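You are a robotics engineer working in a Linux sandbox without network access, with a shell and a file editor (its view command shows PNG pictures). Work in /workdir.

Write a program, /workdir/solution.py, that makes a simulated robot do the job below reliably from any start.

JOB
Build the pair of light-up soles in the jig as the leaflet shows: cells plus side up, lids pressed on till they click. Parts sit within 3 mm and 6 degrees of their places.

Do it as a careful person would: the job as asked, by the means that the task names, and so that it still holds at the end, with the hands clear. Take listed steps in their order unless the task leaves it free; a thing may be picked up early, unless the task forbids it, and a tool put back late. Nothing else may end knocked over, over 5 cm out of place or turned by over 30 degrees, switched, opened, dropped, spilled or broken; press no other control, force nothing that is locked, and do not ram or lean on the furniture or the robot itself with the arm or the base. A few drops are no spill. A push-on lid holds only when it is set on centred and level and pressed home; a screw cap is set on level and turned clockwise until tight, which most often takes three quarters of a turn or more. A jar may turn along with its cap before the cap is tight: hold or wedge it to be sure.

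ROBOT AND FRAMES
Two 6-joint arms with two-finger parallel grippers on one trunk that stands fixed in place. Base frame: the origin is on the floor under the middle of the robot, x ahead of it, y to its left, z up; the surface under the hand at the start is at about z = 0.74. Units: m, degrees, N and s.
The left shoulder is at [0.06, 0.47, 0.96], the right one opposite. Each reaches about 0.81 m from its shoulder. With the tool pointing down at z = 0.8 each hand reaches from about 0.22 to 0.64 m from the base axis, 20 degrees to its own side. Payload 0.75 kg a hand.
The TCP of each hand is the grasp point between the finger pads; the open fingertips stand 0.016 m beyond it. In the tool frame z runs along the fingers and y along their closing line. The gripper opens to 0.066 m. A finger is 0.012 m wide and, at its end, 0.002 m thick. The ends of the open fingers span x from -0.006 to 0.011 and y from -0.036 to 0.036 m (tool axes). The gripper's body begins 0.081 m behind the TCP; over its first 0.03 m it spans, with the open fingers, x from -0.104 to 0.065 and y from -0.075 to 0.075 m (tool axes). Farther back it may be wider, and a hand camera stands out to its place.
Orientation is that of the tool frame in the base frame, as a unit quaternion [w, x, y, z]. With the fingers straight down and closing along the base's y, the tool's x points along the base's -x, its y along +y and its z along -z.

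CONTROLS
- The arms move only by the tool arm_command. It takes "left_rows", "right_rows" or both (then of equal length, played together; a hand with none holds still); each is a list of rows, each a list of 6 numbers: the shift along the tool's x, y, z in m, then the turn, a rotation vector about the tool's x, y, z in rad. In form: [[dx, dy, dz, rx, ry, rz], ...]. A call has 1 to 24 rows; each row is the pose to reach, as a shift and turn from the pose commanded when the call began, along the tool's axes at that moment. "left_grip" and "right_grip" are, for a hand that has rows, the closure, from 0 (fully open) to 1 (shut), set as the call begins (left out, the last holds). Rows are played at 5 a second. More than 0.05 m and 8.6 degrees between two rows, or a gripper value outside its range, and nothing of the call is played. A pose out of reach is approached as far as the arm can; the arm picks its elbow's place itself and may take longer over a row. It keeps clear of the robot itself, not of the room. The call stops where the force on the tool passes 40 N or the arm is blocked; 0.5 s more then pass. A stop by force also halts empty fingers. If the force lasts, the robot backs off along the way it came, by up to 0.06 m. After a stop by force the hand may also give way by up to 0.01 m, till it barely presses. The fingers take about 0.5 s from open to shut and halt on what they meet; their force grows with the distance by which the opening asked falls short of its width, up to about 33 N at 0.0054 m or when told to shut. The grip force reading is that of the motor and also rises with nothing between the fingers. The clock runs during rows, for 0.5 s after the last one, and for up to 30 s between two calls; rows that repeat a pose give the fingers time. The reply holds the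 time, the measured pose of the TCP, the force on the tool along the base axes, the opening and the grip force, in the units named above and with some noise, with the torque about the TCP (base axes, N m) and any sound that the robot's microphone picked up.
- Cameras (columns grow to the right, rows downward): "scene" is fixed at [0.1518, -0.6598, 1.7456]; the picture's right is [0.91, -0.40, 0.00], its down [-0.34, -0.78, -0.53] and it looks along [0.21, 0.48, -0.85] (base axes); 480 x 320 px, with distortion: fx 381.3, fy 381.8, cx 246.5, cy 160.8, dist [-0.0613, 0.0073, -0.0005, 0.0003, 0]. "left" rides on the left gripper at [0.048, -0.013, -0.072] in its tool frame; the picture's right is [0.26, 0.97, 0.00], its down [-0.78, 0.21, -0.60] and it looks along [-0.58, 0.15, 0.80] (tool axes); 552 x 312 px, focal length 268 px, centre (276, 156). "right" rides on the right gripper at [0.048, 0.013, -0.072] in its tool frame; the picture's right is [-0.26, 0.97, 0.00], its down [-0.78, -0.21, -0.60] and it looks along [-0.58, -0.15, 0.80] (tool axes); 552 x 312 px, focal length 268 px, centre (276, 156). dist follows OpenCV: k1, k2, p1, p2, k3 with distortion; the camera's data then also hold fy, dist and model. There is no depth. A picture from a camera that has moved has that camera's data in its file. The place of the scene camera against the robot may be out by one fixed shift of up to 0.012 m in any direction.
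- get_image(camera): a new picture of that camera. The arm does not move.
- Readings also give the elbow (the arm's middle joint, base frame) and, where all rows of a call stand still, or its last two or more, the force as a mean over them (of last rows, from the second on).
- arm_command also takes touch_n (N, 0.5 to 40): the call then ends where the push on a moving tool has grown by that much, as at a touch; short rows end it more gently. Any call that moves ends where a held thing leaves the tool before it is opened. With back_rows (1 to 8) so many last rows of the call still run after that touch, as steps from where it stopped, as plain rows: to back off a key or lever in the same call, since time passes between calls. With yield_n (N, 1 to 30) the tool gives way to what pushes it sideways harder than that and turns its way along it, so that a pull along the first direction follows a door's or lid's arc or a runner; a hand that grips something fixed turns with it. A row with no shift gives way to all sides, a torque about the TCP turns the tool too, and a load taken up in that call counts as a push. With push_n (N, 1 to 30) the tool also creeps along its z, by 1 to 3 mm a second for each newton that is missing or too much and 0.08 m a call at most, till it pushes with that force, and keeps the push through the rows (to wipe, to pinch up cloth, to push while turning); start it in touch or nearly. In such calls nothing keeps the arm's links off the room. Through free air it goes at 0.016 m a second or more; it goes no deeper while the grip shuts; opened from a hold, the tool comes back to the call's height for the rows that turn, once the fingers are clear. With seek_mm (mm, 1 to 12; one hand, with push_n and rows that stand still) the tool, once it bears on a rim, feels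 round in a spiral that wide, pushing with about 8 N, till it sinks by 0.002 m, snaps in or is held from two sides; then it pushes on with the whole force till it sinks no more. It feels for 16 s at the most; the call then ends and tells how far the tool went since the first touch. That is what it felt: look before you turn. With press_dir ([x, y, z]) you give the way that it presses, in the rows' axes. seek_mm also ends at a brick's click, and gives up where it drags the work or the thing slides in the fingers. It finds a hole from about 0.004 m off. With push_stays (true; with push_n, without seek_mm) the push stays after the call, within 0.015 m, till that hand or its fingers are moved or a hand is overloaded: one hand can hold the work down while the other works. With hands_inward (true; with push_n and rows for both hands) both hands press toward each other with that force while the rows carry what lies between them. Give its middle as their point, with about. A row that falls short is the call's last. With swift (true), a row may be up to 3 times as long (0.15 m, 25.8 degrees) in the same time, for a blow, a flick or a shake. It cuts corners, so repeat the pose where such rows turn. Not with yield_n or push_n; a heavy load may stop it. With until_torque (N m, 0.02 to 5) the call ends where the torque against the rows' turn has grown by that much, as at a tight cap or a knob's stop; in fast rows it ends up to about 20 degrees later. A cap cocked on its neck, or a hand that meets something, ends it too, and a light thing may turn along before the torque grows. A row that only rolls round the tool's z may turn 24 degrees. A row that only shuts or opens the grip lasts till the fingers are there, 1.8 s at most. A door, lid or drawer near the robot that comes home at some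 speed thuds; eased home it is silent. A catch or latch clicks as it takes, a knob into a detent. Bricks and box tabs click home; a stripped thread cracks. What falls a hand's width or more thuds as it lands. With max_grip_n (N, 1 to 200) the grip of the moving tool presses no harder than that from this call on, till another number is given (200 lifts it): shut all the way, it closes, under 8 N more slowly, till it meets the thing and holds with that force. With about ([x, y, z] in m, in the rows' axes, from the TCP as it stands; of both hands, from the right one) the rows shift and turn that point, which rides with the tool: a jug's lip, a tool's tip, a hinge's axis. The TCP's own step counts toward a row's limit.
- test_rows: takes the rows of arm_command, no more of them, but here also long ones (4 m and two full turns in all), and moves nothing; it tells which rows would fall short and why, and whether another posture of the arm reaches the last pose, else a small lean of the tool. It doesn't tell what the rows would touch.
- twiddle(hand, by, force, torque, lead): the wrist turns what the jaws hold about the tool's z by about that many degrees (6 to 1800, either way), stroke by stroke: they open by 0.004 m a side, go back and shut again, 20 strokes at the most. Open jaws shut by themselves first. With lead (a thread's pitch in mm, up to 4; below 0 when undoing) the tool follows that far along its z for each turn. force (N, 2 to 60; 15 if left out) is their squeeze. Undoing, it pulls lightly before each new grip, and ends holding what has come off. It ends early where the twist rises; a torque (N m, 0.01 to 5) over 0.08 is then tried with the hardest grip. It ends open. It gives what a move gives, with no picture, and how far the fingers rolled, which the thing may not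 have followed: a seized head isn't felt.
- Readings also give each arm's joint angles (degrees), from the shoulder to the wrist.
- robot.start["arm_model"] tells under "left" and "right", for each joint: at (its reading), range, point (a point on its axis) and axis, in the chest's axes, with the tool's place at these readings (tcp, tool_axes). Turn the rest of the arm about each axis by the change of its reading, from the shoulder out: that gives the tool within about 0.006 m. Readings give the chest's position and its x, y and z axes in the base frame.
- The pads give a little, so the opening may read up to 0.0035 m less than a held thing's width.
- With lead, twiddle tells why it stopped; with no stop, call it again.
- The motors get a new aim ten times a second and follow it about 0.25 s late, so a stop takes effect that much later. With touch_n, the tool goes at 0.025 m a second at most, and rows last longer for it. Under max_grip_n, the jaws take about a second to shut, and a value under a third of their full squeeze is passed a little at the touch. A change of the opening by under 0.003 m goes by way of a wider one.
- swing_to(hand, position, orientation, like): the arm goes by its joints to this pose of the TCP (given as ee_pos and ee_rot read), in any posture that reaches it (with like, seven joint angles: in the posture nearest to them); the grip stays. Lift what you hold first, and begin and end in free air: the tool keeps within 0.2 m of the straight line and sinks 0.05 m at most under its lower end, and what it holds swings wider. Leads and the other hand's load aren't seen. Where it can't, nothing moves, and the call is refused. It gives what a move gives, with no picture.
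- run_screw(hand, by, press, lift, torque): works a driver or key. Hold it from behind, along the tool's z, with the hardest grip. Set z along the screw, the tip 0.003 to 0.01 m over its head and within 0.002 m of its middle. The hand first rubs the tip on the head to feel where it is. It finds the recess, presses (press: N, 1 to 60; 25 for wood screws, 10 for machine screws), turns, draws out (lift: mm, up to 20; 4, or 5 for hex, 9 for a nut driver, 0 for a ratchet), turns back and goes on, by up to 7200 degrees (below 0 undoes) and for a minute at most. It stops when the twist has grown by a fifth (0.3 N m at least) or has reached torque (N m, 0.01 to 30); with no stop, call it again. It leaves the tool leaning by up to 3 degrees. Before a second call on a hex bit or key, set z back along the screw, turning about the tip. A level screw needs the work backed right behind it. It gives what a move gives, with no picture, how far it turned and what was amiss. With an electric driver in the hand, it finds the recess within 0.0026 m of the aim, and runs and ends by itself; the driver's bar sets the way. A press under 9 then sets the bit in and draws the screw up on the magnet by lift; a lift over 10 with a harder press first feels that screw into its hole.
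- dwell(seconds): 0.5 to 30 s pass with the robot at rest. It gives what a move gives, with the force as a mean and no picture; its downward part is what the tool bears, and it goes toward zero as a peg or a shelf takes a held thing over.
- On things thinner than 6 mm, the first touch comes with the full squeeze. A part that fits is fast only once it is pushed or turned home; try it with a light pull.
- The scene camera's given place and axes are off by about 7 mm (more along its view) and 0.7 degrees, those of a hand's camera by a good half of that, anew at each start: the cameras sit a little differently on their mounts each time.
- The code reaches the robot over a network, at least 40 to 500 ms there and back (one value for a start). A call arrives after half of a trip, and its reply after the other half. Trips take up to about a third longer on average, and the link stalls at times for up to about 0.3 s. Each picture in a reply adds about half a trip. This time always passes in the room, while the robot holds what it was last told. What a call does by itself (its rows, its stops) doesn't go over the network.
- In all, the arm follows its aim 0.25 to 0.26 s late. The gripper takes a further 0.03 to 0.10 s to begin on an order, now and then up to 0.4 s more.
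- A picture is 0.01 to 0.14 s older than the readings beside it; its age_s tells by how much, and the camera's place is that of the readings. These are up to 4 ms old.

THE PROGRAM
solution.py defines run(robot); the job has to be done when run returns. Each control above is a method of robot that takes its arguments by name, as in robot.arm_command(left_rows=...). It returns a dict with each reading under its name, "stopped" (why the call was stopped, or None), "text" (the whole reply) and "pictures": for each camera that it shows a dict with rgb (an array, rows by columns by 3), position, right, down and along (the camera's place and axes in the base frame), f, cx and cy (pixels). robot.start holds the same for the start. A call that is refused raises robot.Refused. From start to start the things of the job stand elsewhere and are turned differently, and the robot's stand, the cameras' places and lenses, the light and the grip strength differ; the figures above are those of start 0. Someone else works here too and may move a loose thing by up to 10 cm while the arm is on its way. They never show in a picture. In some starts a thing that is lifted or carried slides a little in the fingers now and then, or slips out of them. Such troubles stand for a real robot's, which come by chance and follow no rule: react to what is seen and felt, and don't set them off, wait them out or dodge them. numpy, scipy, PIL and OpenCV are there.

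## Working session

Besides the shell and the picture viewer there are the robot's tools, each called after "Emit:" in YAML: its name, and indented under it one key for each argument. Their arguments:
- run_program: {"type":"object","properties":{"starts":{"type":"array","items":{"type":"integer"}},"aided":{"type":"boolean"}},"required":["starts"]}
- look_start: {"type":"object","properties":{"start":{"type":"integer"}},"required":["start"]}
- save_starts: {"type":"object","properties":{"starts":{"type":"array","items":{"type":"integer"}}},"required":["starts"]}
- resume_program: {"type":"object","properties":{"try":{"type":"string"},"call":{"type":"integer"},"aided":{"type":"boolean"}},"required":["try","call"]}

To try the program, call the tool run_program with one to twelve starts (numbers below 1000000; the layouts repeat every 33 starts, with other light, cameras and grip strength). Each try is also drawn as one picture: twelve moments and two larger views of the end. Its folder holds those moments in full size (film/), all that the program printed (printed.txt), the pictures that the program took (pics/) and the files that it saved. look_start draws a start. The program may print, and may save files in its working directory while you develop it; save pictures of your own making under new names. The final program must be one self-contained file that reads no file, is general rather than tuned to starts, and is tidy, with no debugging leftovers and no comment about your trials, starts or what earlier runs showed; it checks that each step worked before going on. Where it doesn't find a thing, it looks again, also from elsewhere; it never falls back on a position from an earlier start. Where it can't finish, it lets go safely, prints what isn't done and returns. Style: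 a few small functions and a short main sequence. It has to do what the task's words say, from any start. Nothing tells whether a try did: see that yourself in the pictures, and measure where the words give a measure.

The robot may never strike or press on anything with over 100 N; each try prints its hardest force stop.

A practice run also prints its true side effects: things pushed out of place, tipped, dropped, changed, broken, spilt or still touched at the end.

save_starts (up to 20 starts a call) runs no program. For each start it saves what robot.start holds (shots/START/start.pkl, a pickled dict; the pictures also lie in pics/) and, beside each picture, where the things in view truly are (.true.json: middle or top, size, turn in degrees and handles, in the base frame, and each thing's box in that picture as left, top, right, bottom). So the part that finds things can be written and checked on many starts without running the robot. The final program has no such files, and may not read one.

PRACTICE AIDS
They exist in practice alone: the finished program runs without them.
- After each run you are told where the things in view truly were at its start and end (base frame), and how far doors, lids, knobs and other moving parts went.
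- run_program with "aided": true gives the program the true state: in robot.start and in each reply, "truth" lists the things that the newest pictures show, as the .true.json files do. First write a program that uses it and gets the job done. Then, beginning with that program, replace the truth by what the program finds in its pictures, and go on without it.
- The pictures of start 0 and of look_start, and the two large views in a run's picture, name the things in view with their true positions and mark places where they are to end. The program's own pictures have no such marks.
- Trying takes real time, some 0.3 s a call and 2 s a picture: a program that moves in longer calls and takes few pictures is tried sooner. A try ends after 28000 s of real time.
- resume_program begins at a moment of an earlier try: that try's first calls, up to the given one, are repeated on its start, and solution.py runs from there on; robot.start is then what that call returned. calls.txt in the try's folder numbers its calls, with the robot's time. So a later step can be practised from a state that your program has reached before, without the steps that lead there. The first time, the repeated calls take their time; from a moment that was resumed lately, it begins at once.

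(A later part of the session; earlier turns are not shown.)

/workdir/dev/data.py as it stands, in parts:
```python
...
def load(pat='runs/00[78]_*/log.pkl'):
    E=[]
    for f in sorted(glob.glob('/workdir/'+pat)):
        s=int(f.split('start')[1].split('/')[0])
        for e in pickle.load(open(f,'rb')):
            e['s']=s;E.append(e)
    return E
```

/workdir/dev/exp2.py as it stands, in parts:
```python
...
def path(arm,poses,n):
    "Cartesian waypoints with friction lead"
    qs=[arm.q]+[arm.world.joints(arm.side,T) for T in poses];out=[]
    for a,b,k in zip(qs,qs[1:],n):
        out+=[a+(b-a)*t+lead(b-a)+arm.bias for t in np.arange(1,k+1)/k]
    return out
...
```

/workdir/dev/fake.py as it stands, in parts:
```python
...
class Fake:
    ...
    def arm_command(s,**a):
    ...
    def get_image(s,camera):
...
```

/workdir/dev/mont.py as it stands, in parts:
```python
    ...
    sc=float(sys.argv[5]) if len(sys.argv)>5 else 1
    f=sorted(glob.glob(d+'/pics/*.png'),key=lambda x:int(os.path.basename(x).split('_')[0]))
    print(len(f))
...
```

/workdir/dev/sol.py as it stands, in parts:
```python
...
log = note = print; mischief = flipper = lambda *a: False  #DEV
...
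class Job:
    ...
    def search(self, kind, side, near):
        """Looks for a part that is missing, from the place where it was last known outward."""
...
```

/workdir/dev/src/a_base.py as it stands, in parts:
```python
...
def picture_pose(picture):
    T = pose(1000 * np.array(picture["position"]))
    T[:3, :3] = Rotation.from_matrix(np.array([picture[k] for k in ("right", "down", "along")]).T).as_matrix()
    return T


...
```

View /workdir/v/a.png

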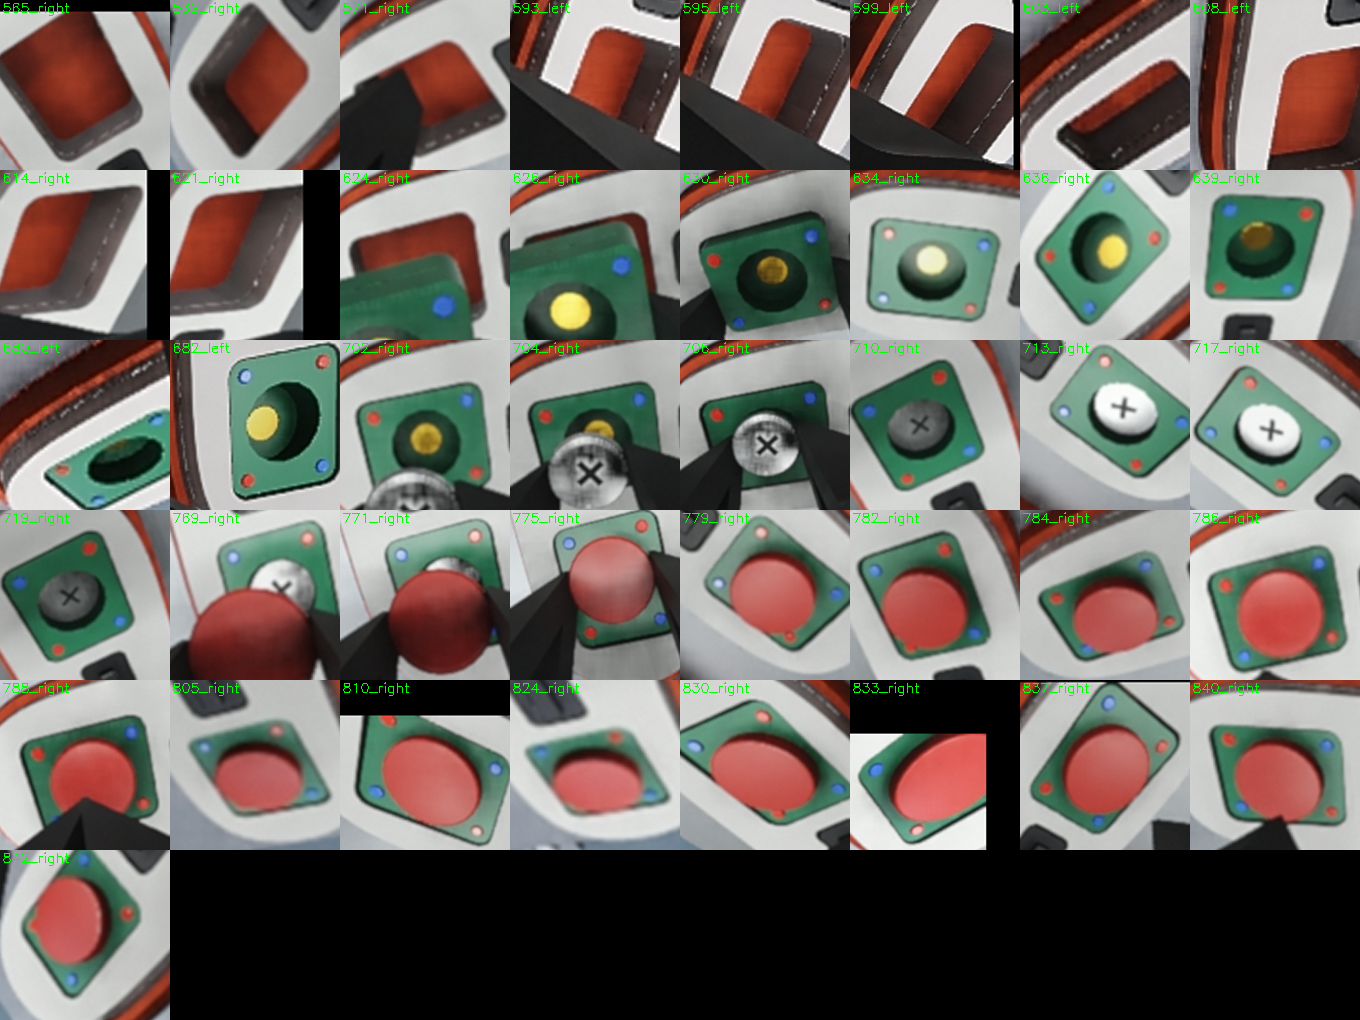

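```bash
cd /workdir; cat > dev/heels.py <<'EOF'
"""heels.py NNN start:x,yl,yr ... : for each heel the last crops before the lid comes, and the last with it."""
import sys,cv2,numpy as np,glob,os,json
S=112
def crops(d,p,half=.024):
    for n,f in sorted((int(os.path.basename(f).split('_')[0]),f) for f in glob.glob(d+'/pics/*.png') if 'scene' not in f):
        j=json.load(open(f[:-3]+'json'));c=np.array([j['right'],j['down'],j['along']])@(p-j['position'])
        if c[2]<.03 or c[2]>.25: continue
        u,v=j['f']*c[:2]/c[2]+[j['cx'],j['cy']];r=j['f']*half/c[2]
        if not(30<u<520 and 25<v<287): continue
        k=S/2/r;im=cv2.warpAffine(cv2.imread(f),np.array([[k,0,S/2-k*u],[0,k,S/2-k*v]]),(S,S),flags=cv2.INTER_CUBIC)
        b,g,rr=im.astype(float).transpose(2,0,1)
        green=((g>rr+15)&(g>b+3));
        if green.mean()<.12: continue
        hull=np.zeros((S,S),np.uint8);cv2.fillConvexPoly(hull,cv2.convexHull(cv2.findNonZero(green.astype(np.uint8))),1)
        red=((rr>g+40)&(rr>b+30)&(hull>0)).mean()
        cv2.putText(im,str(n),(2,12),0,.4,(0,255,0),1)
        yield im,red>.035
rows=[]
for a in sys.argv[2:]:
    s,xy=a.split(':');x,yl,yr=map(float,xy.split(','));row=[]
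    for y in (yl,yr):
        L=list(crops(f'/workdir/runs/{sys.argv[1]}_start{s}',np.array([x,y,768])/1000))
        A=[i for i,r in L if not r][-4:];B=[i for i,r in L if r][-2:]
        z=np.zeros((S,S,3),np.uint8)
        row+=[z]*(4-len(A))+A+B+[z]*(2-len(B))
    row=np.hstack(row);cv2.putText(row,s,(2,S-5),0,.6,(0,255,255),2);rows.append(row)
cv2.imwrite('/workdir/v/a.png',np.vstack(rows))
EOF
python3 dev/heels.py 034 151:426,76,-27 152:377,125,22 153:377,26,-78 154:427,226,122 155:427,27,-77 156:378,125,25 157:427,125,24 158:378,26,-77 159:427,26,-78 160:377,177,74 161:378,127,22 162:376,78,-27; sed -n '400,700p' dev/src/f_job.py
```

```text
    def carry_on(self, thing, seat, local):
        """Takes a part along the next leg of its way: to a stop on the mat, or into its seat."""
        self.room.settle(self.jig)
        if thing.kind == "cell" and not thing.askew and not (self.plus_up(thing) and not flipper(thing)):  #DEV
            return self.turn_over(thing)  #DEV
        #FINAL if thing.kind == "cell" and not thing.askew and not self.plus_up(thing):
        #FINAL     return self.turn_over(thing)
        leg = route(self.room, thing, seat.T @ local)
        log('LEG', thing.kind, thing.side, leg.side, leg.last, leg.grasp.width, np.degrees(np.arcsin(leg.grasp.T[2, 0])), leg.target[:3, 3], 'cost', route.why[0])  #DEV
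        arm = self.pick(thing, leg)
        if not leg.last:
            self.set_down(arm, leg.target)
            thing.tried.pop()
            return
        thing.seat, thing.local = seat, local @ spin(Z, yaw_of(inv(seat.T @ local) @ leg.target))
        if mischief(self, arm, thing): return  #DEV
        try:
            went_in = self.insert(arm, thing)
        except Lost:
            if not (went_in := thing.astray(arm.T @ arm.hold) < 25 and arm.empty()):
                raise
        if went_in:
            self.let_go(arm, thing.goal, ASKEW)
            return self.stirred(thing)
        thing.seat = None
        thing.tried.append(leg)
        self.set_down(arm, self.free_spot(arm))

    # ------------------------------------------------------------ seeing a part home

    def stirred(self, thing):
        for t in thing.stack()[1:-1]:
            self.world.loosen(t, 0.5)

    def clicked(self, thing):
        return thing.kind == "lid" and self.world.click

    def perched(self, views, thing):
        """Finds whether and how a dark part juts out of its pocket, whose rim looks just like its own edge."""
        poses = perches(thing.shape, thing.depth)
        areas = sum((jutting(view, thing, poses) for view in views), np.zeros(len(poses)))
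        log('PERCH', areas.max() / 3, deg(twist(poses[areas.argmax()])), truth_of(thing))  #DEV
        if areas.max() > 5 * len(views):
            note('inspect', thing.kind, thing.side, None, [(v.n, v.camera, v.arm.mount, v.arm.width) for v in views], thing.goal, truth_of(thing))  #DEV
            self.world.put(thing, thing.goal @ poses[areas.argmax()], ASKEW / 2)
            return True
        return False

    def inspect(self, thing):
        """Finds how a part lies at its seat: home, on top, twisted, with one side on the rim, or as it last did."""
        rim, starts = at_height(thing.shape.rim, 0), [pose(), pose(thing.depth * Z), inv(thing.goal) @ thing.T]
        starts += [pose(thing.depth * Z, turn / thing.shape.radius * Z) for turn in (-6, 6)]
        for way in at_height(circle(4) / 2, 0):
            low, length = rim[np.argmin(rim @ way)], np.ptp(rim @ way)
            for lift in (0, thing.depth / 3)[:1 + (thing.depth > 12)]:
                lean = spin(np.cross(way, Z), min(thing.depth / length, 0.45))
                starts.append(pose(low + 2 * way + lift * Z) @ lean @ pose(-low))
        views = self.surround(thing, thing.goal, ASKEW * 0.6)
        if thing.shape.dark and self.perched(views, thing):
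            return
        if not self.triangulate(views, thing, thing.goal @ np.array(starts), ASKEW * 0.6):
            raise Lost

    def fingertips(self, point, angles):
        """The handiest arm and pose for touching a point with the shut fingers."""
        poses, leans = hands_at(point, angles)
        heights = self.room.heights()
        costs = {side: leans + strain(self.world, side, heights, poses, 0, 30) + 0.4 * (arm is not self.busy)
                 for side, arm in self.arms.items()}
        side = min(costs, key=lambda s: costs[s].min())
        if costs[side].min() == np.inf:
            raise Trouble("a place is out of reach")
        return self.use(side), poses[costs[side].argmin()]

    def touch(self, arm, thing, T):
        """Brings the shut fingers down to a pose that is given against a thing's seat."""
        local = inv(thing.goal) @ T
        arm.travel(raised(T, 55), 0)
        for height in (24, 0):
            self.look(arm)
            arm.glide(raised(thing.goal @ local, height), free=height > 0)
        return thing.goal @ local

    def nudge(self, thing, extra):
        """Pushes the side of a part that rides on the rim of its seat inward."""
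        outline = carry(inv(thing.goal) @ thing.T, at_height(thing.shape.rim, 0))
        outward = normals(thing.shape.rim)
        over = np.sum((outline[:, :2] - thing.shape.rim) * outward, 1)
        i = np.argmax(gaussian_filter1d(over + 0.5 * outline[:, 2], 2, mode="wrap"))
        way = thing.goal[:3, :2] @ outward[i]
        edge = carry(thing.T, at_height(thing.shape.rim[i:i + 1], thing.shape.height))[0]
        floor = max(t.top[2] for t in thing.stack()[1:])
        point = np.r_[edge[:2], floor + np.clip((edge[2] - floor) / 4, 0.5, 3)]
        arm, T = self.fingertips(point, np.arctan2(way[1], way[0]) + rad([-30, 0, 30]))
        body = carry(T, np.linspace(skin(0), np.roll(skin(0), -4, 0), 8)[:, np.r_[0:4, 12:16]].reshape(-1, 3))
        front = np.max((edge - body[body[:, 2] < edge[2] + 1]) @ way, initial=2)
        T = self.touch(arm, thing, pose((front + 3.5) * way) @ T)
        end = pose(-(6 + extra + np.clip(over[i], 1, 5)) * way) @ T
        arm.trace([end, pose(-0.5 * way) @ end, raised(pose(4 * way) @ end, 4)], [8, 2, 3])
        log('NUDGE', thing.kind, way, over[i], front, extra)  #DEV
        arm.rise(45)
        self.stirred(thing)

    def press(self, lid):
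        """Presses the middle of a lid ever harder, till it clicks."""
        arm, T = self.fingertips(lid.top, rad(np.arange(0, 180, 20)))
        T = self.touch(arm, lid, T)
        start = arm.aim - arm.joints(T)
        for depth in range(5, 40, 5):
            reply = arm.play([start + arm.joints(raised(T, ahead - depth)) for ahead in (2, 0, 0)])
            log('press', depth, werr(arm.T, T), reply[arm.name + '_wrist_force'])  #DEV
            hard = reply["stopped"] or reply[arm.name + "_wrist_force"][2] > 27
            if self.clicked(lid) or hard or norm((arm.T - T)[:2, 3]) > 6:
                break
        arm.trace([raised(T, 1), raised(T, 45)], [4, 3])
        self.stirred(lid)

    def settle(self, thing):
        """Checks a part that was let go at its seat and helps it home. Tells whether it is.

        The microphone can miss a click, so a lid also counts as home if it lies right down after a firm press.
        """
        extra, before, thing.fitted = 0, np.inf, False
        allowed = {"heel light": 3, "cell": thing.depth - 2, "lid": -3}.get(thing.kind, 2)
        for attempt in range(6):
            if not self.clicked(thing):
                self.inspect(thing)
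            astray, proud = thing.astray(thing.T), thing.proud(thing.T)
            extra, before = extra + 3 * (proud > before - 1), proud
            if self.clicked(thing) or -3 < proud < allowed and astray < 3:
                play = np.r_[0.6, 0.6, LYING[2:5], 0.6 / thing.shape.radius]
                self.world.put(thing, level(thing.T, thing.goal[2, 3]), play)
                thing.fitted = True
                return True
            if thing.kind == "lid" and (astray < 3 if proud < 2.3 else astray < 2 and attempt % 2 == 0):
                self.press(thing)
                allowed = 1 if allowed < 0 else 2.3
            elif astray > 7 or attempt == 5 or extra > 9:
                break
            else:
                self.nudge(thing, extra)
        thing.seat, thing.askew = None, True
        return False

    def install(self, kind, side):
        """Brings one part home, whatever becomes of it on the way. One that is in already is checked anew."""
        seat, local = self.seat_for(kind, side)
        thing, tried = next(iter(self.fitted(kind, side)), None), []
        if kind == "lid" and not self.fitted("cell", side):
            raise Trouble("the cell must go in first")
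        for _ in range(20):
            if thing is None:
                if not self.loose(kind, side):
                    self.search(kind, side, self.jig.T)
                thing = max(self.loose(kind, side), key=lambda t: (t.askew, t.T[1, 3] * side))
                thing.side, thing.tried = side, tried
                home = thing.nearest(seat.T @ local)
                if norm((thing.T - home)[:2, 3]) < 7 and thing.T[:3, 0] @ home[:3, 0] > 0.95:
                    thing.seat, thing.local = seat, inv(seat.T) @ home
            try:
                if not thing.seat:
                    self.carry_on(thing, seat, local)
                if thing.seat and self.settle(thing):
                    break
            except Lost:
                log('LOST', kind, truth_of(thing))  #DEV
                near = thing.T
                if self.busy.load:
                    self.unload(self.busy)
                    near = self.busy.T
                self.world.things.remove(thing)
                thing = None
                self.search(kind, side, near)
            except Trouble:
                if thing.seat or len(self.loose(kind, side)) < 2:
                    raise
                self.world.things.remove(thing)
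                thing = None
        else:
            raise Trouble(f"the {kind} won't go in")
        if kind == "cell" and not self.plus_up(thing):
            raise Trouble("the cell shows no plus")

    def clear(self):
        """Puts down what a hand still holds and takes the hands away from the work."""
        for arm in sorted(self.arms.values(), key=lambda arm: arm is not self.busy):
            with suppress(Trouble, ValueError, self.robot.Refused):
                if arm.load:
                    self.unload(arm)
                arm.travel(arm.home, OPEN)

    def withdraw(self):
        """Takes the hands back to where they began, high over the bench."""
        self.clear()
        for arm in reversed(self.outer_first):
            with suppress(self.robot.Refused):
                arm.travel(self.world.hand(arm.side, arm.first))

    def attempt(self, name, step, *args):
        """Does one step. If it can't be finished, lets go and notes why."""
        self.undone.pop(name, None)
        try:
            step(*args)
        except (Trouble, Lost, ValueError, self.robot.Refused) as trouble:
            self.undone[name] = str(trouble) or "the part was lost from sight"
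            self.clear()


def run(robot):
    job = Job(robot)
    job.attempt("the whole job", job.survey)
    if not job.undone:
        for kind in ORDER + SHALLOW:
            job.attempt(f"the left {kind}", job.install, kind, 1)
            job.attempt(f"the right {kind}", job.install, kind, -1)
    job.withdraw()
    for name, reason in job.undone.items():
        print(f"Not done: {name} ({reason}).")
```

View /workdir/v/a.png

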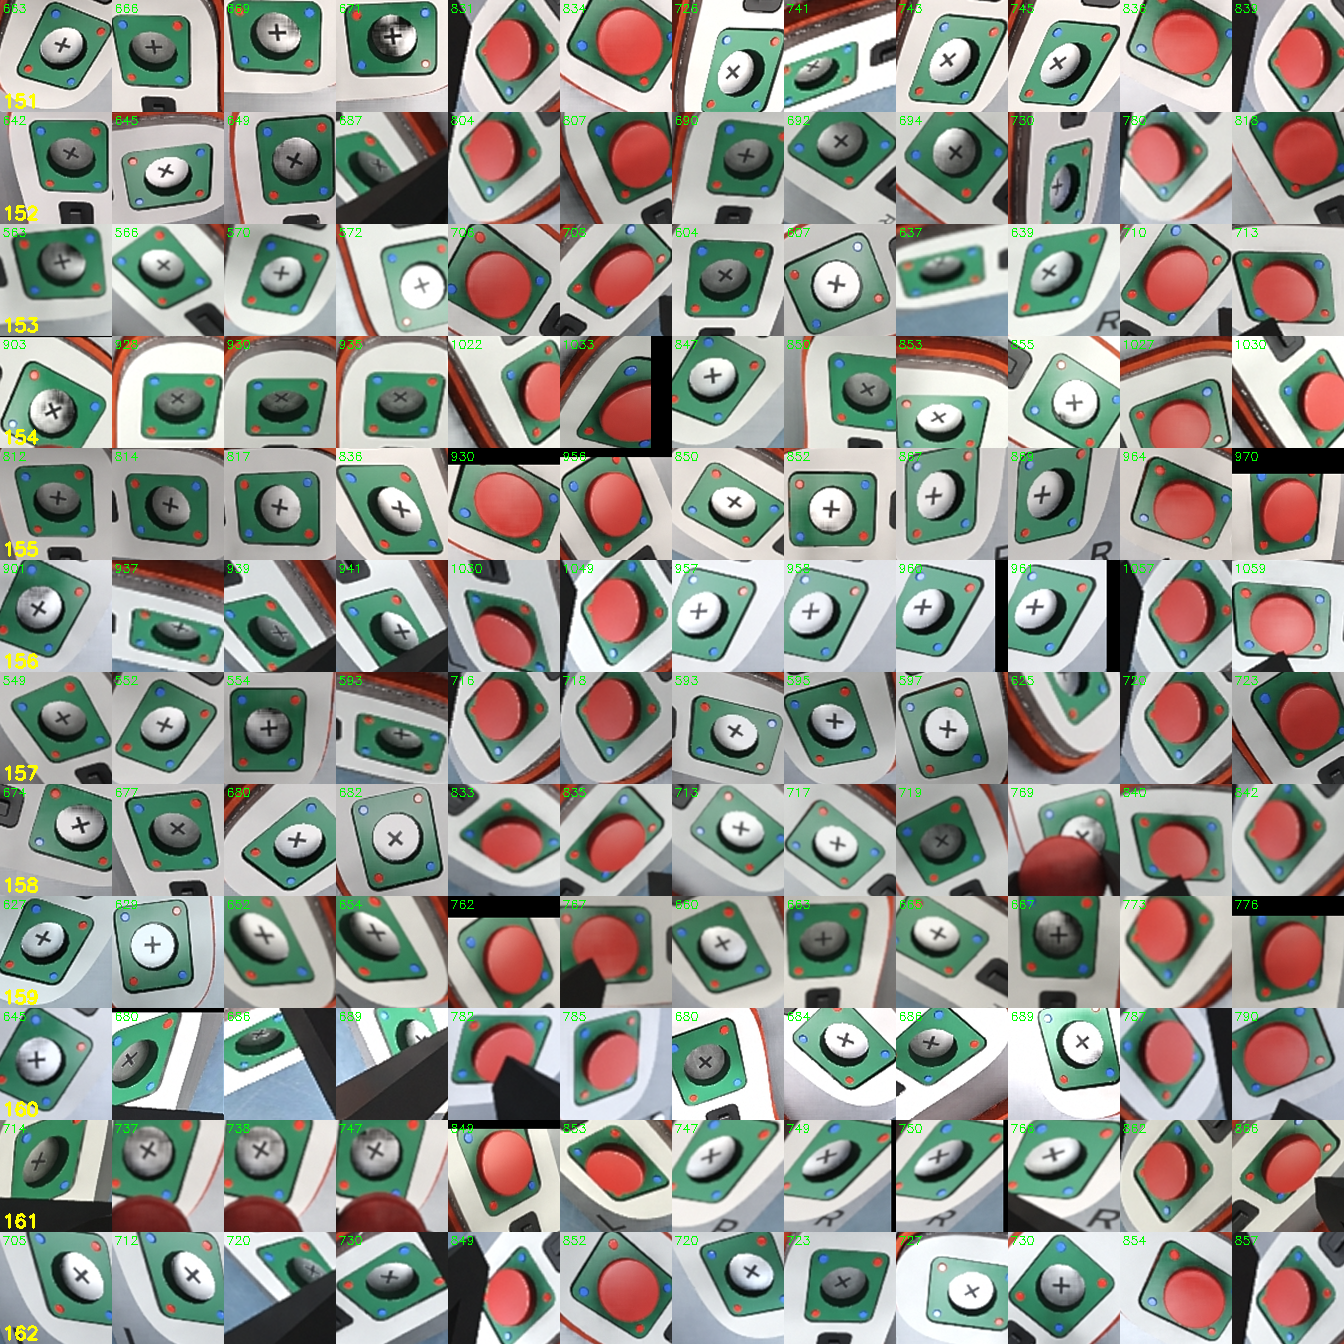

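```bash
cd /workdir; python3 dev/crop.py 034_start152 376 22 770 728 2000 22 20; grep -n "" runs/034_start152/calls.txt | sed -n '690,730p' | cut -c1-170
```

```text
10
690:690 1282.1 s get_image
691:691 1284.9 s arm_command
692:692 1286.5 s arm_command
693:693 1286.9 s get_image
694:694 1289.3 s arm_command
695:695 1289.7 s get_image
696:696 1293.4 s arm_command
697:697 1293.8 s get_image
698:698 1296.8 s arm_command
699:699 1297.2 s get_image
700:700 1300.0 s arm_command
701:701 1304.8 s arm_command
702:702 1305.2 s get_image
703:703 1307.0 s arm_command
704:704 1309.2 s arm_command
705:705 1311.8 s arm_command
706:706 1312.2 s get_image
707:707 1315.7 s arm_command
708:708 1316.1 s get_image
709:709 1319.8 s arm_command
710:710 1323.2 s arm_command
711:711 1324.7 s arm_command
712:712 1325.1 s get_image
713:713 1327.9 s arm_command
714:714 1329.8 s arm_command
715:715 1330.3 s get_image
716:716 1334.1 s arm_command
717:717 1337.1 s arm_command
718:718 1337.5 s get_image
719:719 1341.4 s arm_command
720:720 1342.9 s arm_command
721:721 1343.3 s get_image
722:722 1347.3 s arm_command
723:723 1348.7 s arm_command
724:724 1349.3 s get_image
725:725 1353.1 s arm_command
726:726 1356.4 s arm_command
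727:727 1358.7 s arm_command
728:728 1359.2 s get_image
729:729 1362.9 s arm_command
730:730 1366.2 s arm_command
```

View /workdir/v/a.png

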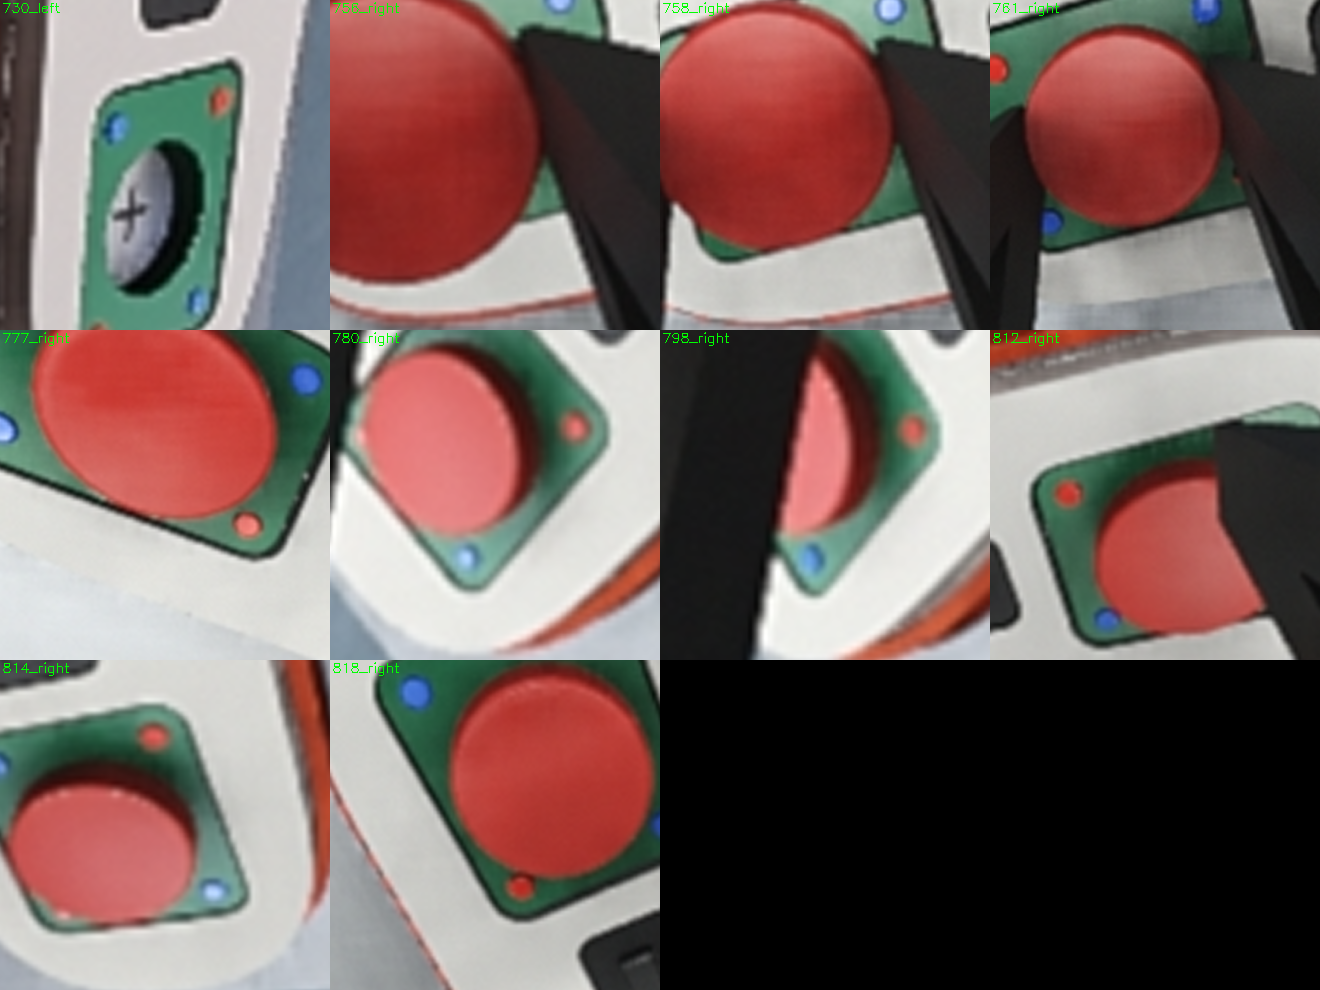

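```bash
cd /workdir; grep -n -i "click" dev/src/*.py | cut -c1-200; grep -n "def truth_of" -A22 dev/src/*.py dev/*.py | grep -v "^dev/sol\|^dev/e2" | head -40 | cut -c1-200; grep -h -i "sound\|click" runs/0[23]*_start*/printed.txt | sed 's/^[0-9. ]*//' | cut -c1-120 | sort | uniq -c | sort -rn | head -20; cat dev/exp3.py | head -60
```

```text
dev/src/c_world.py:68:        self.things, self.click, self.last = [], False, {1: np.zeros(6), -1: np.zeros(6)}
dev/src/e_arm.py:44:            if line.startswith("heard") and any(sound in line for sound in ("snap", "click", "pop")):
dev/src/e_arm.py:45:                self.world.click = "pop" not in line
dev/src/f_job.py:381:        allowance, self.world.click = np.zeros(3), False
dev/src/f_job.py:386:            if self.clicked(thing):
dev/src/f_job.py:434:    def clicked(self, thing):
dev/src/f_job.py:435:        return thing.kind == "lid" and self.world.click
dev/src/f_job.py:504:        """Presses the middle of a lid ever harder, till it clicks."""
dev/src/f_job.py:512:            if self.clicked(lid) or hard or norm((arm.T - T)[:2, 3]) > 6:
dev/src/f_job.py:520:        The microphone can miss a click, so a lid also counts as home if it lies right down after a firm press.
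dev/src/f_job.py:525:            if not self.clicked(thing):
dev/src/f_job.py:529:            if self.clicked(thing) or -3 < proud < allowed and astray < 3:
dev/devlib.py:67:def truth_of(t):
dev/devlib.py-68-    c=[o for o in R.truth if {'lid':'cell lid','cell':'coin cell'}.get(t.kind,t.kind) in o['name'] and (t.kind not in HANDED or o['name'].startswith('left' if t.side>0 else 'right'))]
dev/devlib.py-69-    if not c: return None
dev/devlib.py-70-    at=t.goal if t.seat else t.T
dev/devlib.py-71-    o=min(c,key=lambda o:norm(np.array(o['centre'][:2])*1000-at[:2,3]));return '<%d %d z%d-%d yaw%d tilt%d>'%(round(o['centre'][0]*1000),round(o['centre'][1]*1000),*np.round(np.array(
dev/devlib.py-72-def save(job,name):
dev/devlib.py-73-    r=job.arms[1].robot
dev/devlib.py-74-    for a in [job,*job.arms.values()]: a.robot=None
dev/devlib.py-75-    pickle.dump((job,R.n),gzip.open(f'{name}.pkl.gz','wb',1));log('SAVED',name)
dev/devlib.py-76-    for a in [job,*job.arms.values()]: a.robot=r
dev/devlib.py-77-def restore(path,robot=None):
dev/devlib.py-78-    job,R.n=pickle.load(gzip.open(path,'rb'))
dev/devlib.py-79-    for a in [job,*job.arms.values()]: a.robot=robot
dev/devlib.py-80-    return job
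dev/devlib.py-81-sol.log=log
dev/devlib.py-82-sol.deg=deg;sol.truth_of=truth_of;sol.werr=werr
dev/devlib.py-83-def note(*a): pickle.dump((R.n,)+a,open('notes.pkl','ab'))
dev/devlib.py-84-sol.note=note
dev/devlib.py-85-def pic_of(d,n):
dev/devlib.py-86-    import glob,json
dev/devlib.py-87-    calls=[int(l.split()[0]) for l in open(d+'/calls.txt') if 'get_image' in l]
dev/devlib.py-88-    files=sorted((f for f in glob.glob(d+'/pics/*.png') if int(os.path.basename(f).split('_')[0])>0),key=lambda f:int(os.path.basename(f).split('_')[0]))
dev/devlib.py-89-    f=files[calls.index(n)];p=json.load(open(f[:-3]+'json'));p['rgb']=cv2.imread(f)[...,::-1];p['n']=n
from devlib import *
import traceback
START=int(os.getcwd().split('start')[-1]) if 'start' in os.getcwd() else 0
rng=np.random.default_rng(START)
def bad_release(job,arm,thing):
    if getattr(thing,'teased',0): return False
    thing.teased=1;a=rng.uniform(0,6.3);r=rng.uniform(1.8,3.5)
    G=pose((r*np.cos(a),r*np.sin(a),0))@thing.goal
    arm.travel(raised(G,thing.depth+50)@inv(arm.hold))
    for h in(22,0):
        job.look(arm);arm.glide(raised(G,thing.depth+h)@inv(arm.hold),free=h>0)
    job.look(arm);log('TEASE',thing.kind,deg(twist(inv(thing.goal)@arm.T@arm.hold)))
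    job.let_go(arm,thing.goal,ASKEW);return True
DONE=[]
def flip_once(thing):
    if thing.side in DONE: return False
    DONE.append(thing.side);return True
def leave_out(picks):
    settle=Job.settle
    sol.mischief=lambda job,arm,t:(t.kind,t.side) in picks and bad_release(job,arm,t)
    def skip(job,t):
        if (t.kind,t.side) in picks:
            picks.remove((t.kind,t.side));job.world.put(t,t.goal,np.r_[0.6,0.6,LYING[2:5],0.02]);t.fitted=True;return True
        return settle(job,t)
    Job.settle=skip
def main(robot,tease=(),job=None,flip=(),hop={}):
    if START in hop: leave_out(list(hop[START]))
    if START in flip: sol.flipper=flip_once
    if START in tease: sol.mischief=bad_release
    if job is None: job=Job(R(robot));job.survey();save(job,'survey')
    for i,kind in enumerate(ORDER+SHALLOW):
        for side in (1,-1):
            if i<8 and job.fitted(kind,side): continue
            if i>=8: log('RECHECK',kind,side)
            try: job.install(kind,side)
            except Trouble as e: log('TROUBLE',kind,side,e,show=True);job.clear()
            except Exception: log('CRASH',traceback.format_exc()[-700:],show=True);job.clear()
            finally: flush()
            if i<8: save(job,f'{kind}{side}'.replace(' ',''))
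    log('SAVED','recheck');job.withdraw()
```

```bash
cd /workdir; sed -n 1,66p dev/devlib.py | cut -c1-260; sed -n 25,60p dev/src/e_arm.py; grep -h -i "heard" runs/0*_start*/log*.txt 2>/dev/null | sed 's/^[0-9. ]*//' | cut -c1-120 | sed 's/[0-9.]\+/N/g' | sort | uniq -c | sort -rn | head -20
```

```text
"""Development wrapper: logging, overlays, checkpoints."""
import sys,pickle,time,os,gzip
sys.path.insert(0,'/workdir/dev')
import sol
from sol import *
np.set_printoptions(precision=1,suppress=True,linewidth=200)
cv2.setNumThreads(1)
LOG=None
def log(*a,show=False):
    global LOG
    if LOG is None: LOG=open('log.txt','a')
    s=' '.join(f'{x:.2f}' if isinstance(x,float) else str(x) for x in a)
    LOG.write(f'[{R.n} {R.t:.0f}] '+s+'\n');LOG.flush()
    if show: print(s)
class R:
    n=0;t=0;truth={};pic=0;last=None
    def __init__(s,robot): s.r=robot;s.start=robot.start;s.Refused=robot.Refused;s.note(robot.start)
    def note(s,o):
        R.t=o.get('time',R.t) or R.t
        if o.get('truth'): R.truth=o['truth']
    def __getattr__(s,k):
        def f(**a):
            o=getattr(s.r,k)(**a);R.n+=1;s.note(o)
            if k=='get_image' and 'heard' in o['text']: log('REPLY pic',o['text'][-60:])
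            if k!='get_image':
                odd=[l for l in o['text'].split('\n') if l and not l.startswith(('time','left_','right_','chest')) and 'joints allow' not in l and 'every row is' not in l and not l.startswith('stop')]
                if o['stopped'] or odd: log('REPLY',o['stopped'],odd)
            return o
        return f
def draw(v,shape,M,im,col):
    P=carry(M,shape.points[shape.group!=1][::2]);P=P[P[:,2]>20]
    for p in v.pixels(P)*2+0.5:
        if abs(p).max()<3000: cv2.circle(im,tuple((p*16).astype(int)),11,col,-1,cv2.LINE_AA,4)
def flush():
    if R.last is None: return
    v,w,n,load,hold=R.last;R.last=None
    if getattr(v,'notes',''): log('pic',n,v.notes)
    im=cv2.resize(np.uint8(v.rgb.clip(0,255))[...,::-1],None,fx=2,fy=2,interpolation=cv2.INTER_CUBIC)
    for t in w.things:
        if t is not v.arm.load: draw(v,t.shape,inv(v.camera)@t.T,im,(0,255,0) if t in getattr(v,'seen',[]) else (255,0,255))
    if v.arm.load: draw(v,v.arm.load.shape,inv(v.arm.mount)@v.arm.hold,im,(0,255,255))
    im=im[::-1,::-1].copy();cv2.putText(im,str(n),(5,25),0,.9,(0,255,255),2)
    os.makedirs('ov',exist_ok=True);cv2.imwrite(f'ov/{n}.jpg',im,[1,88])
def wrap(cls,name,after=None,before=None):
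    f=getattr(cls,name)
    def g(s,*a,**k):
        if before: before(s,*a,**k)
        o=f(s,*a,**k)
        if after: after(o,s,*a,**k)
        return o
    setattr(cls,name,g)
def _begin(o,w,v,arm,q): R.last=(v,w,v.n,arm.load,arm.hold)
_pic=Arm.picture
def picture(s):
    flush();p,q=_pic(s);p['n']=R.n;return p,q
Arm.picture=picture
wrap(View,'__init__',lambda o,v,p,*a:setattr(v,'n',p.get('n',0)))
wrap(World,'begin',_begin,lambda *a:flush())
wrap(Arm,'play',before=lambda *a,**k:flush())
def _obs(o,w,v,t,*a,**k):
    if o: v.seen=getattr(v,'seen',[])+[t]
wrap(World,'observe',_obs)
def deg(d): return np.r_[d[:3],np.degrees(d[3:])]
def werr(A,B): return np.r_[A[:3,3]-B[:3,3],np.degrees(twist(A@inv(B))[3:])]
wrap(Arm,'glide',lambda o,a,T,*x,**k:log('glide',T[:3,3],'err',werr(a.T,T)))
wrap(Arm,'travel',lambda o,a,T,*x,**k:log('travel',a.name,T[:3,3],'err',werr(a.T,T)))
class Arm:
    def __init__(self, robot, room, side):
        self.robot, self.room, self.world, self.side = robot, room, room.world, side
        self.name = "left" if side > 0 else "right"
        self.mount, self.load, self.hold, self.grasped = given_mount(side), None, None, None
        self.read(robot.start)
        self.aim, self.first, self.bias = self.q, self.q, np.zeros(6)
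        self.home = pose((320, 470 * side, 930)) @ DOWN

    def read(self, reply):
        self.q = inverse(self.side, tool_pose(reply, self.name))
        self.width = 1000 * reply[self.name + "_gripper_width"]

    @property
    def T(self):
        return self.world.hand(self.side, self.q)

    def hear(self, reply):
        for line in reply["text"].splitlines():
            if line.startswith("heard") and any(sound in line for sound in ("snap", "click", "pop")):
                self.world.click = "pop" not in line
        return reply

    def lead(self, start, goal):
        """What to add to the joints' command so that they come to rest at the goal."""
        reach = norm((forward(self.side, goal)[:3, 3] - shoulder(self.side))[:2])
        return FRICTION * np.tanh((goal - start) / rad(0.3)) - SAG - SAG_PER_MM * max(reach - 450, -100) + self.bias

    def rows(self, path):
        moves = inv(forward(self.side, self.aim)) @ forward(self.side, np.array(path))
        return np.array([twist(T) for T in moves]) * np.r_[[0.001] * 3, 1, 1, 1]

    def meets_itself(self, T):
        """Whether the robot's own body bars the way to a pose nearby."""
        return "body" in self.robot.test_rows(**{self.name + "_rows": self.rows([self.joints(T)]).tolist()})["text"]

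    149 [N N] REPLY None ['heard: snap']
      2 [N N] REPLY None ['heard: pop']
      1 [N N] REPLY stopped in row N (right hand): the held thing left the tool; the commanded pose is now the measured on
```

```bash
cd /workdir; cp solution.py dev/final_034.py; cat > solution.py <<'EOF'
def run(robot):
    print([l for l in robot.start['text'].splitlines() if 'heard' in l or 'stop' in l or 'force' in l])
    r = robot.get_image(camera='right')
    for o in r.get('truth', []):
        if 'lid' in o['name'] or 'heel' in o['name'] or 'coin' in o['name']: print(o)
EOF
python3 - <<'EOF'
import glob,re,collections
C=collections.Counter()
for f in sorted(glob.glob('/workdir/runs/0[123]*_start*/log.txt')):
    kind=None
    for l in open(f):
        m=re.search(r'LEG (\D+) ',l)
        if m: kind=m.group(1).split(' -')[0].strip()
        if 'heard: snap' in l: C[kind]+=1
print(C)
EOF
```

```text
Counter({'lid': 149})
```

Emit:
resume_program:
  try: "034_start152"
  call: 701
  aided: true

```text
start 152: the program ran to its end; ended at 1306 s after 1 calls; force stops 0; side effects: light right lid is still touched; picture: runs/035_start152/film.png
truly, at the start (base frame, m): left outsole middle [0.47, 0.243, 0.747], turned -98.0 degrees; left midsole middle [0.469, -0.237, 0.749], turned -113.0 degrees; left ball cushion middle [0.291, 0.265, 0.744], turned 32.0 degrees; left toe cushion middle [0.229, 0.004, 0.744], turned 97.0 degrees; shank middle [0.569, 0.485, 0.744], turned 45.0 degrees; heel light middle [0.346, 0.556, 0.748], turned -59.0 degrees; coin cell middle [0.649, 0.412, 0.758], turned -94.0 degrees; right outsole middle [0.616, 0.056, 0.747], turned -178.0 degrees; right midsole middle [0.412, 0.414, 0.749], turned -91.0 degrees; right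 toe cushion middle [0.266, 0.381, 0.744], turned -77.0 degrees; shank middle [0.309, -0.266, 0.744], turned -1.0 degrees; heel light middle [0.7, -0.365, 0.748], turned -100.0 degrees; coin cell middle [0.642, -0.306, 0.758], turned -81.0 degrees; cell lid middle [0.459, 0.545, 0.745], turned 134.0 degrees; cell lid middle [0.617, -0.159, 0.745], turned 178.0 degrees; cell rest middle [0.642, -0.306, 0.748], turned -81.0 degrees
truly, at the end (base frame, m): left outsole middle [0.435, 0.127, 0.755], turned -89.0 degrees; left midsole middle [0.436, 0.127, 0.761], turned -89.0 degrees; left ball cushion middle [0.466, 0.127, 0.768], turned -89.0 degrees; right outsole middle [0.435, 0.022, 0.755], turned -90.0 degrees; right midsole middle [0.434, 0.022, 0.761], turned -90.0 degrees; right ball cushion middle [0.465, 0.022, 0.768], turned -89.0 degrees; right toe cushion middle [0.503, 0.022, 0.768], turned -91.0 degrees; shank middle [0.421, 0.022, 0.769], turned -90.0 degrees; heel light middle [0.375, 0.022, 0.76], turned -90.0 degrees; cell lid middle [0.377, 0.125, 0.77], turned -75.0 degrees; cell lid middle [0.376, 0.022, 0.771], turned -141.0 degrees; cell rest middle [0.649, 0.412, 0.748], turned -94.0 degrees; sole leaflet middle [0.775, 0.069, 0.873], turned -92.0 degrees; cell rest middle [0.641, -0.305, 0.748], turned -81.0 degrees
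['left_wrist_force: [2.4, 0.0, -1.1]', 'left_grasp_force: 25.1', 'right_wrist_force: [-3.1, -4.8, 1.8]', 'right_grasp_force: 32.9']
{'name': 'heel light', 'centre': [0.377, 0.125, 0.76], 'size': [0.031, 0.037, 0.017], 'yaw': 91.0, 'tilt': 0, 'foot_top_z': [0.752, 0.769]}
{'name': 'coin cell', 'centre': [0.377, 0.125, 0.763], 'size': [0.02, 0.02, 0.003], 'yaw': -121.0, 'tilt': 0, 'foot_top_z': [0.761, 0.764]}
{'name': 'heel light', 'centre': [0.375, 0.022, 0.76], 'size': [0.031, 0.037, 0.017], 'yaw': -90.0, 'tilt': 0, 'foot_top_z': [0.752, 0.769]}
{'name': 'cell lid', 'centre': [0.377, 0.125, 0.77], 'size': [0.026, 0.026, 0.01], 'yaw': -75.0, 'tilt': 0, 'foot_top_z': [0.765, 0.775]}
{'name': 'cell lid', 'centre': [0.376, 0.022, 0.771], 'size': [0.026, 0.026, 0.01], 'yaw': -141.0, 'tilt': 1, 'foot_top_z': [0.766, 0.776]}
```

```bash
cd /workdir; cat > solution.py <<'EOF'
import numpy as np
from scipy.spatial.transform import Rotation
def say(tag, r):
    print(tag, r.get('time'), [l for l in r['text'].splitlines() if 'heard' in l or 'right_wrist_force' in l or 'right_gripper' in l or 'right_ee_pos' in l])
    for o in r.get('truth', []):
        if ('lid' in o['name'] or 'heel' in o['name']) and o['centre'][1] < 0.06 and tag.startswith('pic'): print('   ', o)
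    return r
def run(robot):
    r = say('start', robot.start)
    print(r['text'][-300:])
    w, x, y, z = r['right_ee_rot']; Rm = Rotation.from_quat([x, y, z, w]).as_matrix(); up = Rm.T @ [0, 0, 1]
    print('tool z', Rm[:, 2])
    def go(mm, n, **k): return robot.arm_command(right_rows=[[*(up * mm / 1000 * (i + 1) / n), 0, 0, 0] for i in range(n)], **k)
    say('pic', robot.get_image(camera='right'))
    say('open', go(0, 5, right_grip=1 - (r['right_gripper_width'] + 0.008) / 0.066))
    say('pic', robot.get_image(camera='right'))
    say('rise', go(25, 6))
    say('pic', robot.get_image(camera='right'))
    say('shut', go(0, 5, right_grip=1))
    say('down', go(-15, 6))
    for i in range(6):
        r = say('down', go(-5, 3))
        if r['right_wrist_force'][2] > 27: break
    say('pic', robot.get_image(camera='right'))
    say('rise', go(60, 6))
    say('pic', robot.get_image(camera='right'))
EOF
```

```text
(no output)
```

Emit:
resume_program:
  try: "034_start152"
  call: 701
  aided: true

```text
start 152: the program ran to its end; ended at 1328 s after 16 calls; force stops 0; side effects: none; picture: runs/036_start152/film.png
truly, at the start (base frame, m): left outsole middle [0.47, 0.243, 0.747], turned -98.0 degrees; left midsole middle [0.469, -0.237, 0.749], turned -113.0 degrees; left ball cushion middle [0.291, 0.265, 0.744], turned 32.0 degrees; left toe cushion middle [0.229, 0.004, 0.744], turned 97.0 degrees; shank middle [0.569, 0.485, 0.744], turned 45.0 degrees; heel light middle [0.346, 0.556, 0.748], turned -59.0 degrees; coin cell middle [0.649, 0.412, 0.758], turned -94.0 degrees; right outsole middle [0.616, 0.056, 0.747], turned -178.0 degrees; right midsole middle [0.412, 0.414, 0.749], turned -91.0 degrees; right toe cushion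 middle [0.266, 0.381, 0.744], turned -77.0 degrees; shank middle [0.309, -0.266, 0.744], turned -1.0 degrees; heel light middle [0.7, -0.365, 0.748], turned -100.0 degrees; coin cell middle [0.642, -0.306, 0.758], turned -81.0 degrees; cell lid middle [0.459, 0.545, 0.745], turned 134.0 degrees; cell lid middle [0.617, -0.159, 0.745], turned 178.0 degrees; cell rest middle [0.642, -0.306, 0.748], turned -81.0 degrees
truly, at the end (base frame, m): left outsole middle [0.435, 0.127, 0.755], turned -89.0 degrees; left midsole middle [0.436, 0.127, 0.761], turned -89.0 degrees; right outsole middle [0.435, 0.023, 0.755], turned -90.0 degrees; right midsole middle [0.436, 0.023, 0.761], turned -91.0 degrees; right ball cushion middle [0.466, 0.023, 0.768], turned -90.0 degrees; right toe cushion middle [0.504, 0.022, 0.768], turned -92.0 degrees; shank middle [0.422, 0.023, 0.769], turned -91.0 degrees; heel light middle [0.376, 0.024, 0.76], turned -91.0 degrees; cell lid middle [0.376, 0.024, 0.771], turned -139.0 degrees; cell rest middle [0.649, 0.412, 0.748], turned -94.0 degrees; sole leaflet middle [0.775, 0.069, 0.873], turned -92.0 degrees; cell rest middle [0.641, -0.305, 0.748], turned -81.0 degrees
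e: [2.3, 3.3, 2.2]', 'right_gripper_width: 0.0322', 'heard: snap']
pic None []
    {'name': 'heel light', 'centre': [0.375, 0.022, 0.76], 'size': [0.031, 0.037, 0.017], 'yaw': -90.0, 'tilt': 0, 'foot_top_z': [0.752, 0.769]}
    {'name': 'cell lid', 'centre': [0.375, 0.022, 0.771], 'size': [0.026, 0.026, 0.01], 'yaw': -141.0, 'tilt': 0, 'foot_top_z': [0.766, 0.776]}
rise 1310.3 ['right_ee_pos: [0.37, 0.0168, 0.7955]', 'right_wrist_force: [2.2, 2.2, -8.7]', 'right_gripper_width: 0.0322']
pic None []
    {'name': 'heel light', 'centre': [0.375, 0.022, 0.76], 'size': [0.031, 0.037, 0.017], 'yaw': -90.0, 'tilt': 0, 'foot_top_z': [0.752, 0.769]}
    {'name': 'cell lid', 'centre': [0.375, 0.022, 0.771], 'size': [0.026, 0.026, 0.01], 'yaw': -141.0, 'tilt': 0, 'foot_top_z': [0.766, 0.776]}
shut 1313.0 ['right_ee_pos: [0.3693, 0.0164, 0.7968]', 'right_wrist_force: [0.2, 1.6, -6.8]', 'right_gripper_width: 0.0']
down 1315.1 ['right_ee_pos: [0.3732, 0.0212, 0.7985]', 'right_wrist_force: [1.4, 2.1, 2.6]', 'right_gripper_width: 0.0']
down 1316.7 ['right_ee_pos: [0.3741, 0.0222, 0.7968]', 'right_wrist_force: [0.9, 0.8, 4.0]', 'right_gripper_width: 0.0']
down 1318.2 ['right_ee_pos: [0.3745, 0.0229, 0.7942]', 'right_wrist_force: [-0.3, -0.7, 5.1]', 'right_gripper_width: 0.0']
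down 1319.7 ['right_ee_pos: [0.3753, 0.0238, 0.7938]', 'right_wrist_force: [-1.9, -3.1, 10.5]', 'right_gripper_width: 0.0']
down 1321.2 ['right_ee_pos: [0.376, 0.0251, 0.7936]', 'right_wrist_force: [-1.8, -2.9, 14.3]', 'right_gripper_width: 0.0']
down 1322.7 ['right_ee_pos: [0.3763, 0.0256, 0.7931]', 'right_wrist_force: [-6.3, -10.2, 20.4]', 'right_gripper_width: 0.0']
down 1324.2 ['right_ee_pos: [0.3768, 0.0264, 0.793]', 'right_wrist_force: [-10.6, -15.5, 24.3]', 'right_gripper_width: 0.0']
pic None []
    {'name': 'heel light', 'centre': [0.377, 0.025, 0.76], 'size': [0.031, 0.037, 0.017], 'yaw': -91.0, 'tilt': 0, 'foot_top_z': [0.751, 0.769]}
    {'name': 'cell lid', 'centre': [0.377, 0.025, 0.771], 'size': [0.026, 0.026, 0.01], 'yaw': -140.0, 'tilt': 1, 'foot_top_z': [0.766, 0.775]}
rise 1326.9 ['right_ee_pos: [0.3702, 0.0167, 0.8109]', 'right_wrist_force: [2.3, 2.2, -7.2]', 'right_gripper_width: 0.0']
pic None []
    {'name': 'heel light', 'centre': [0.376, 0.024, 0.76], 'size': [0.031, 0.037, 0.017], 'yaw': -91.0, 'tilt': 0, 'foot_top_z': [0.752, 0.769]}
    {'name': 'cell lid', 'centre': [0.376, 0.024, 0.771], 'size': [0.026, 0.026, 0.01], 'yaw': -139.0, 'tilt': 0, 'foot_top_z': [0.766, 0.776]}
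```

```bash
cd /workdir; cp dev/final_034.py solution.py; cmp solution.py runs/034_start151/solution.py && echo same
cat > dev/lastc.py <<'EOF'
"""lastc.py NNN start:x,y ... : the last eight crops round each point."""
import sys,cv2,numpy as np,glob,os,json
S=165;rows=[]
for a in sys.argv[2:]:
    s,xy=a.split(':');p=np.array([*map(float,xy.split(',')),770])/1000;L=[]
    for n,f in sorted((int(os.path.basename(f).split('_')[0]),f) for f in glob.glob(f'/workdir/runs/{sys.argv[1]}_start{s}/pics/*.png') if 'scene' not in f):
        j=json.load(open(f[:-3]+'json'));c=np.array([j['right'],j['down'],j['along']])@(p-j['position'])
        if c[2]<.03 or c[2]>.25: continue
        u,v=j['f']*c[:2]/c[2]+[j['cx'],j['cy']];r=j['f']*.034/c[2]
        if not(40<u<510 and 35<v<277): continue
        k=S/2/r;im=cv2.warpAffine(cv2.imread(f),np.array([[k,0,S/2-k*u],[0,k,S/2-k*v]]),(S,S),flags=cv2.INTER_CUBIC)
        if (im.max(2)<55).mean()>.45: continue
        cv2.putText(im,f'{s}/{n}',(2,12),0,.45,(0,200,0),1);L.append(im)
    rows.append(np.hstack(L[-8:]))
cv2.imwrite('/workdir/v/a.png',np.vstack(rows))
EOF
python3 dev/lastc.py 034 151:553,-28 156:505,23 159:554,-77 158:424,-77 162:376,-27 159:535,28 160:485,73; grep -n dwell runs/034_start156/calls.txt
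```

```text
same
209:209 358.2 s dwell
663:663 1169.8 s dwell
703:703 1234.8 s dwell
```

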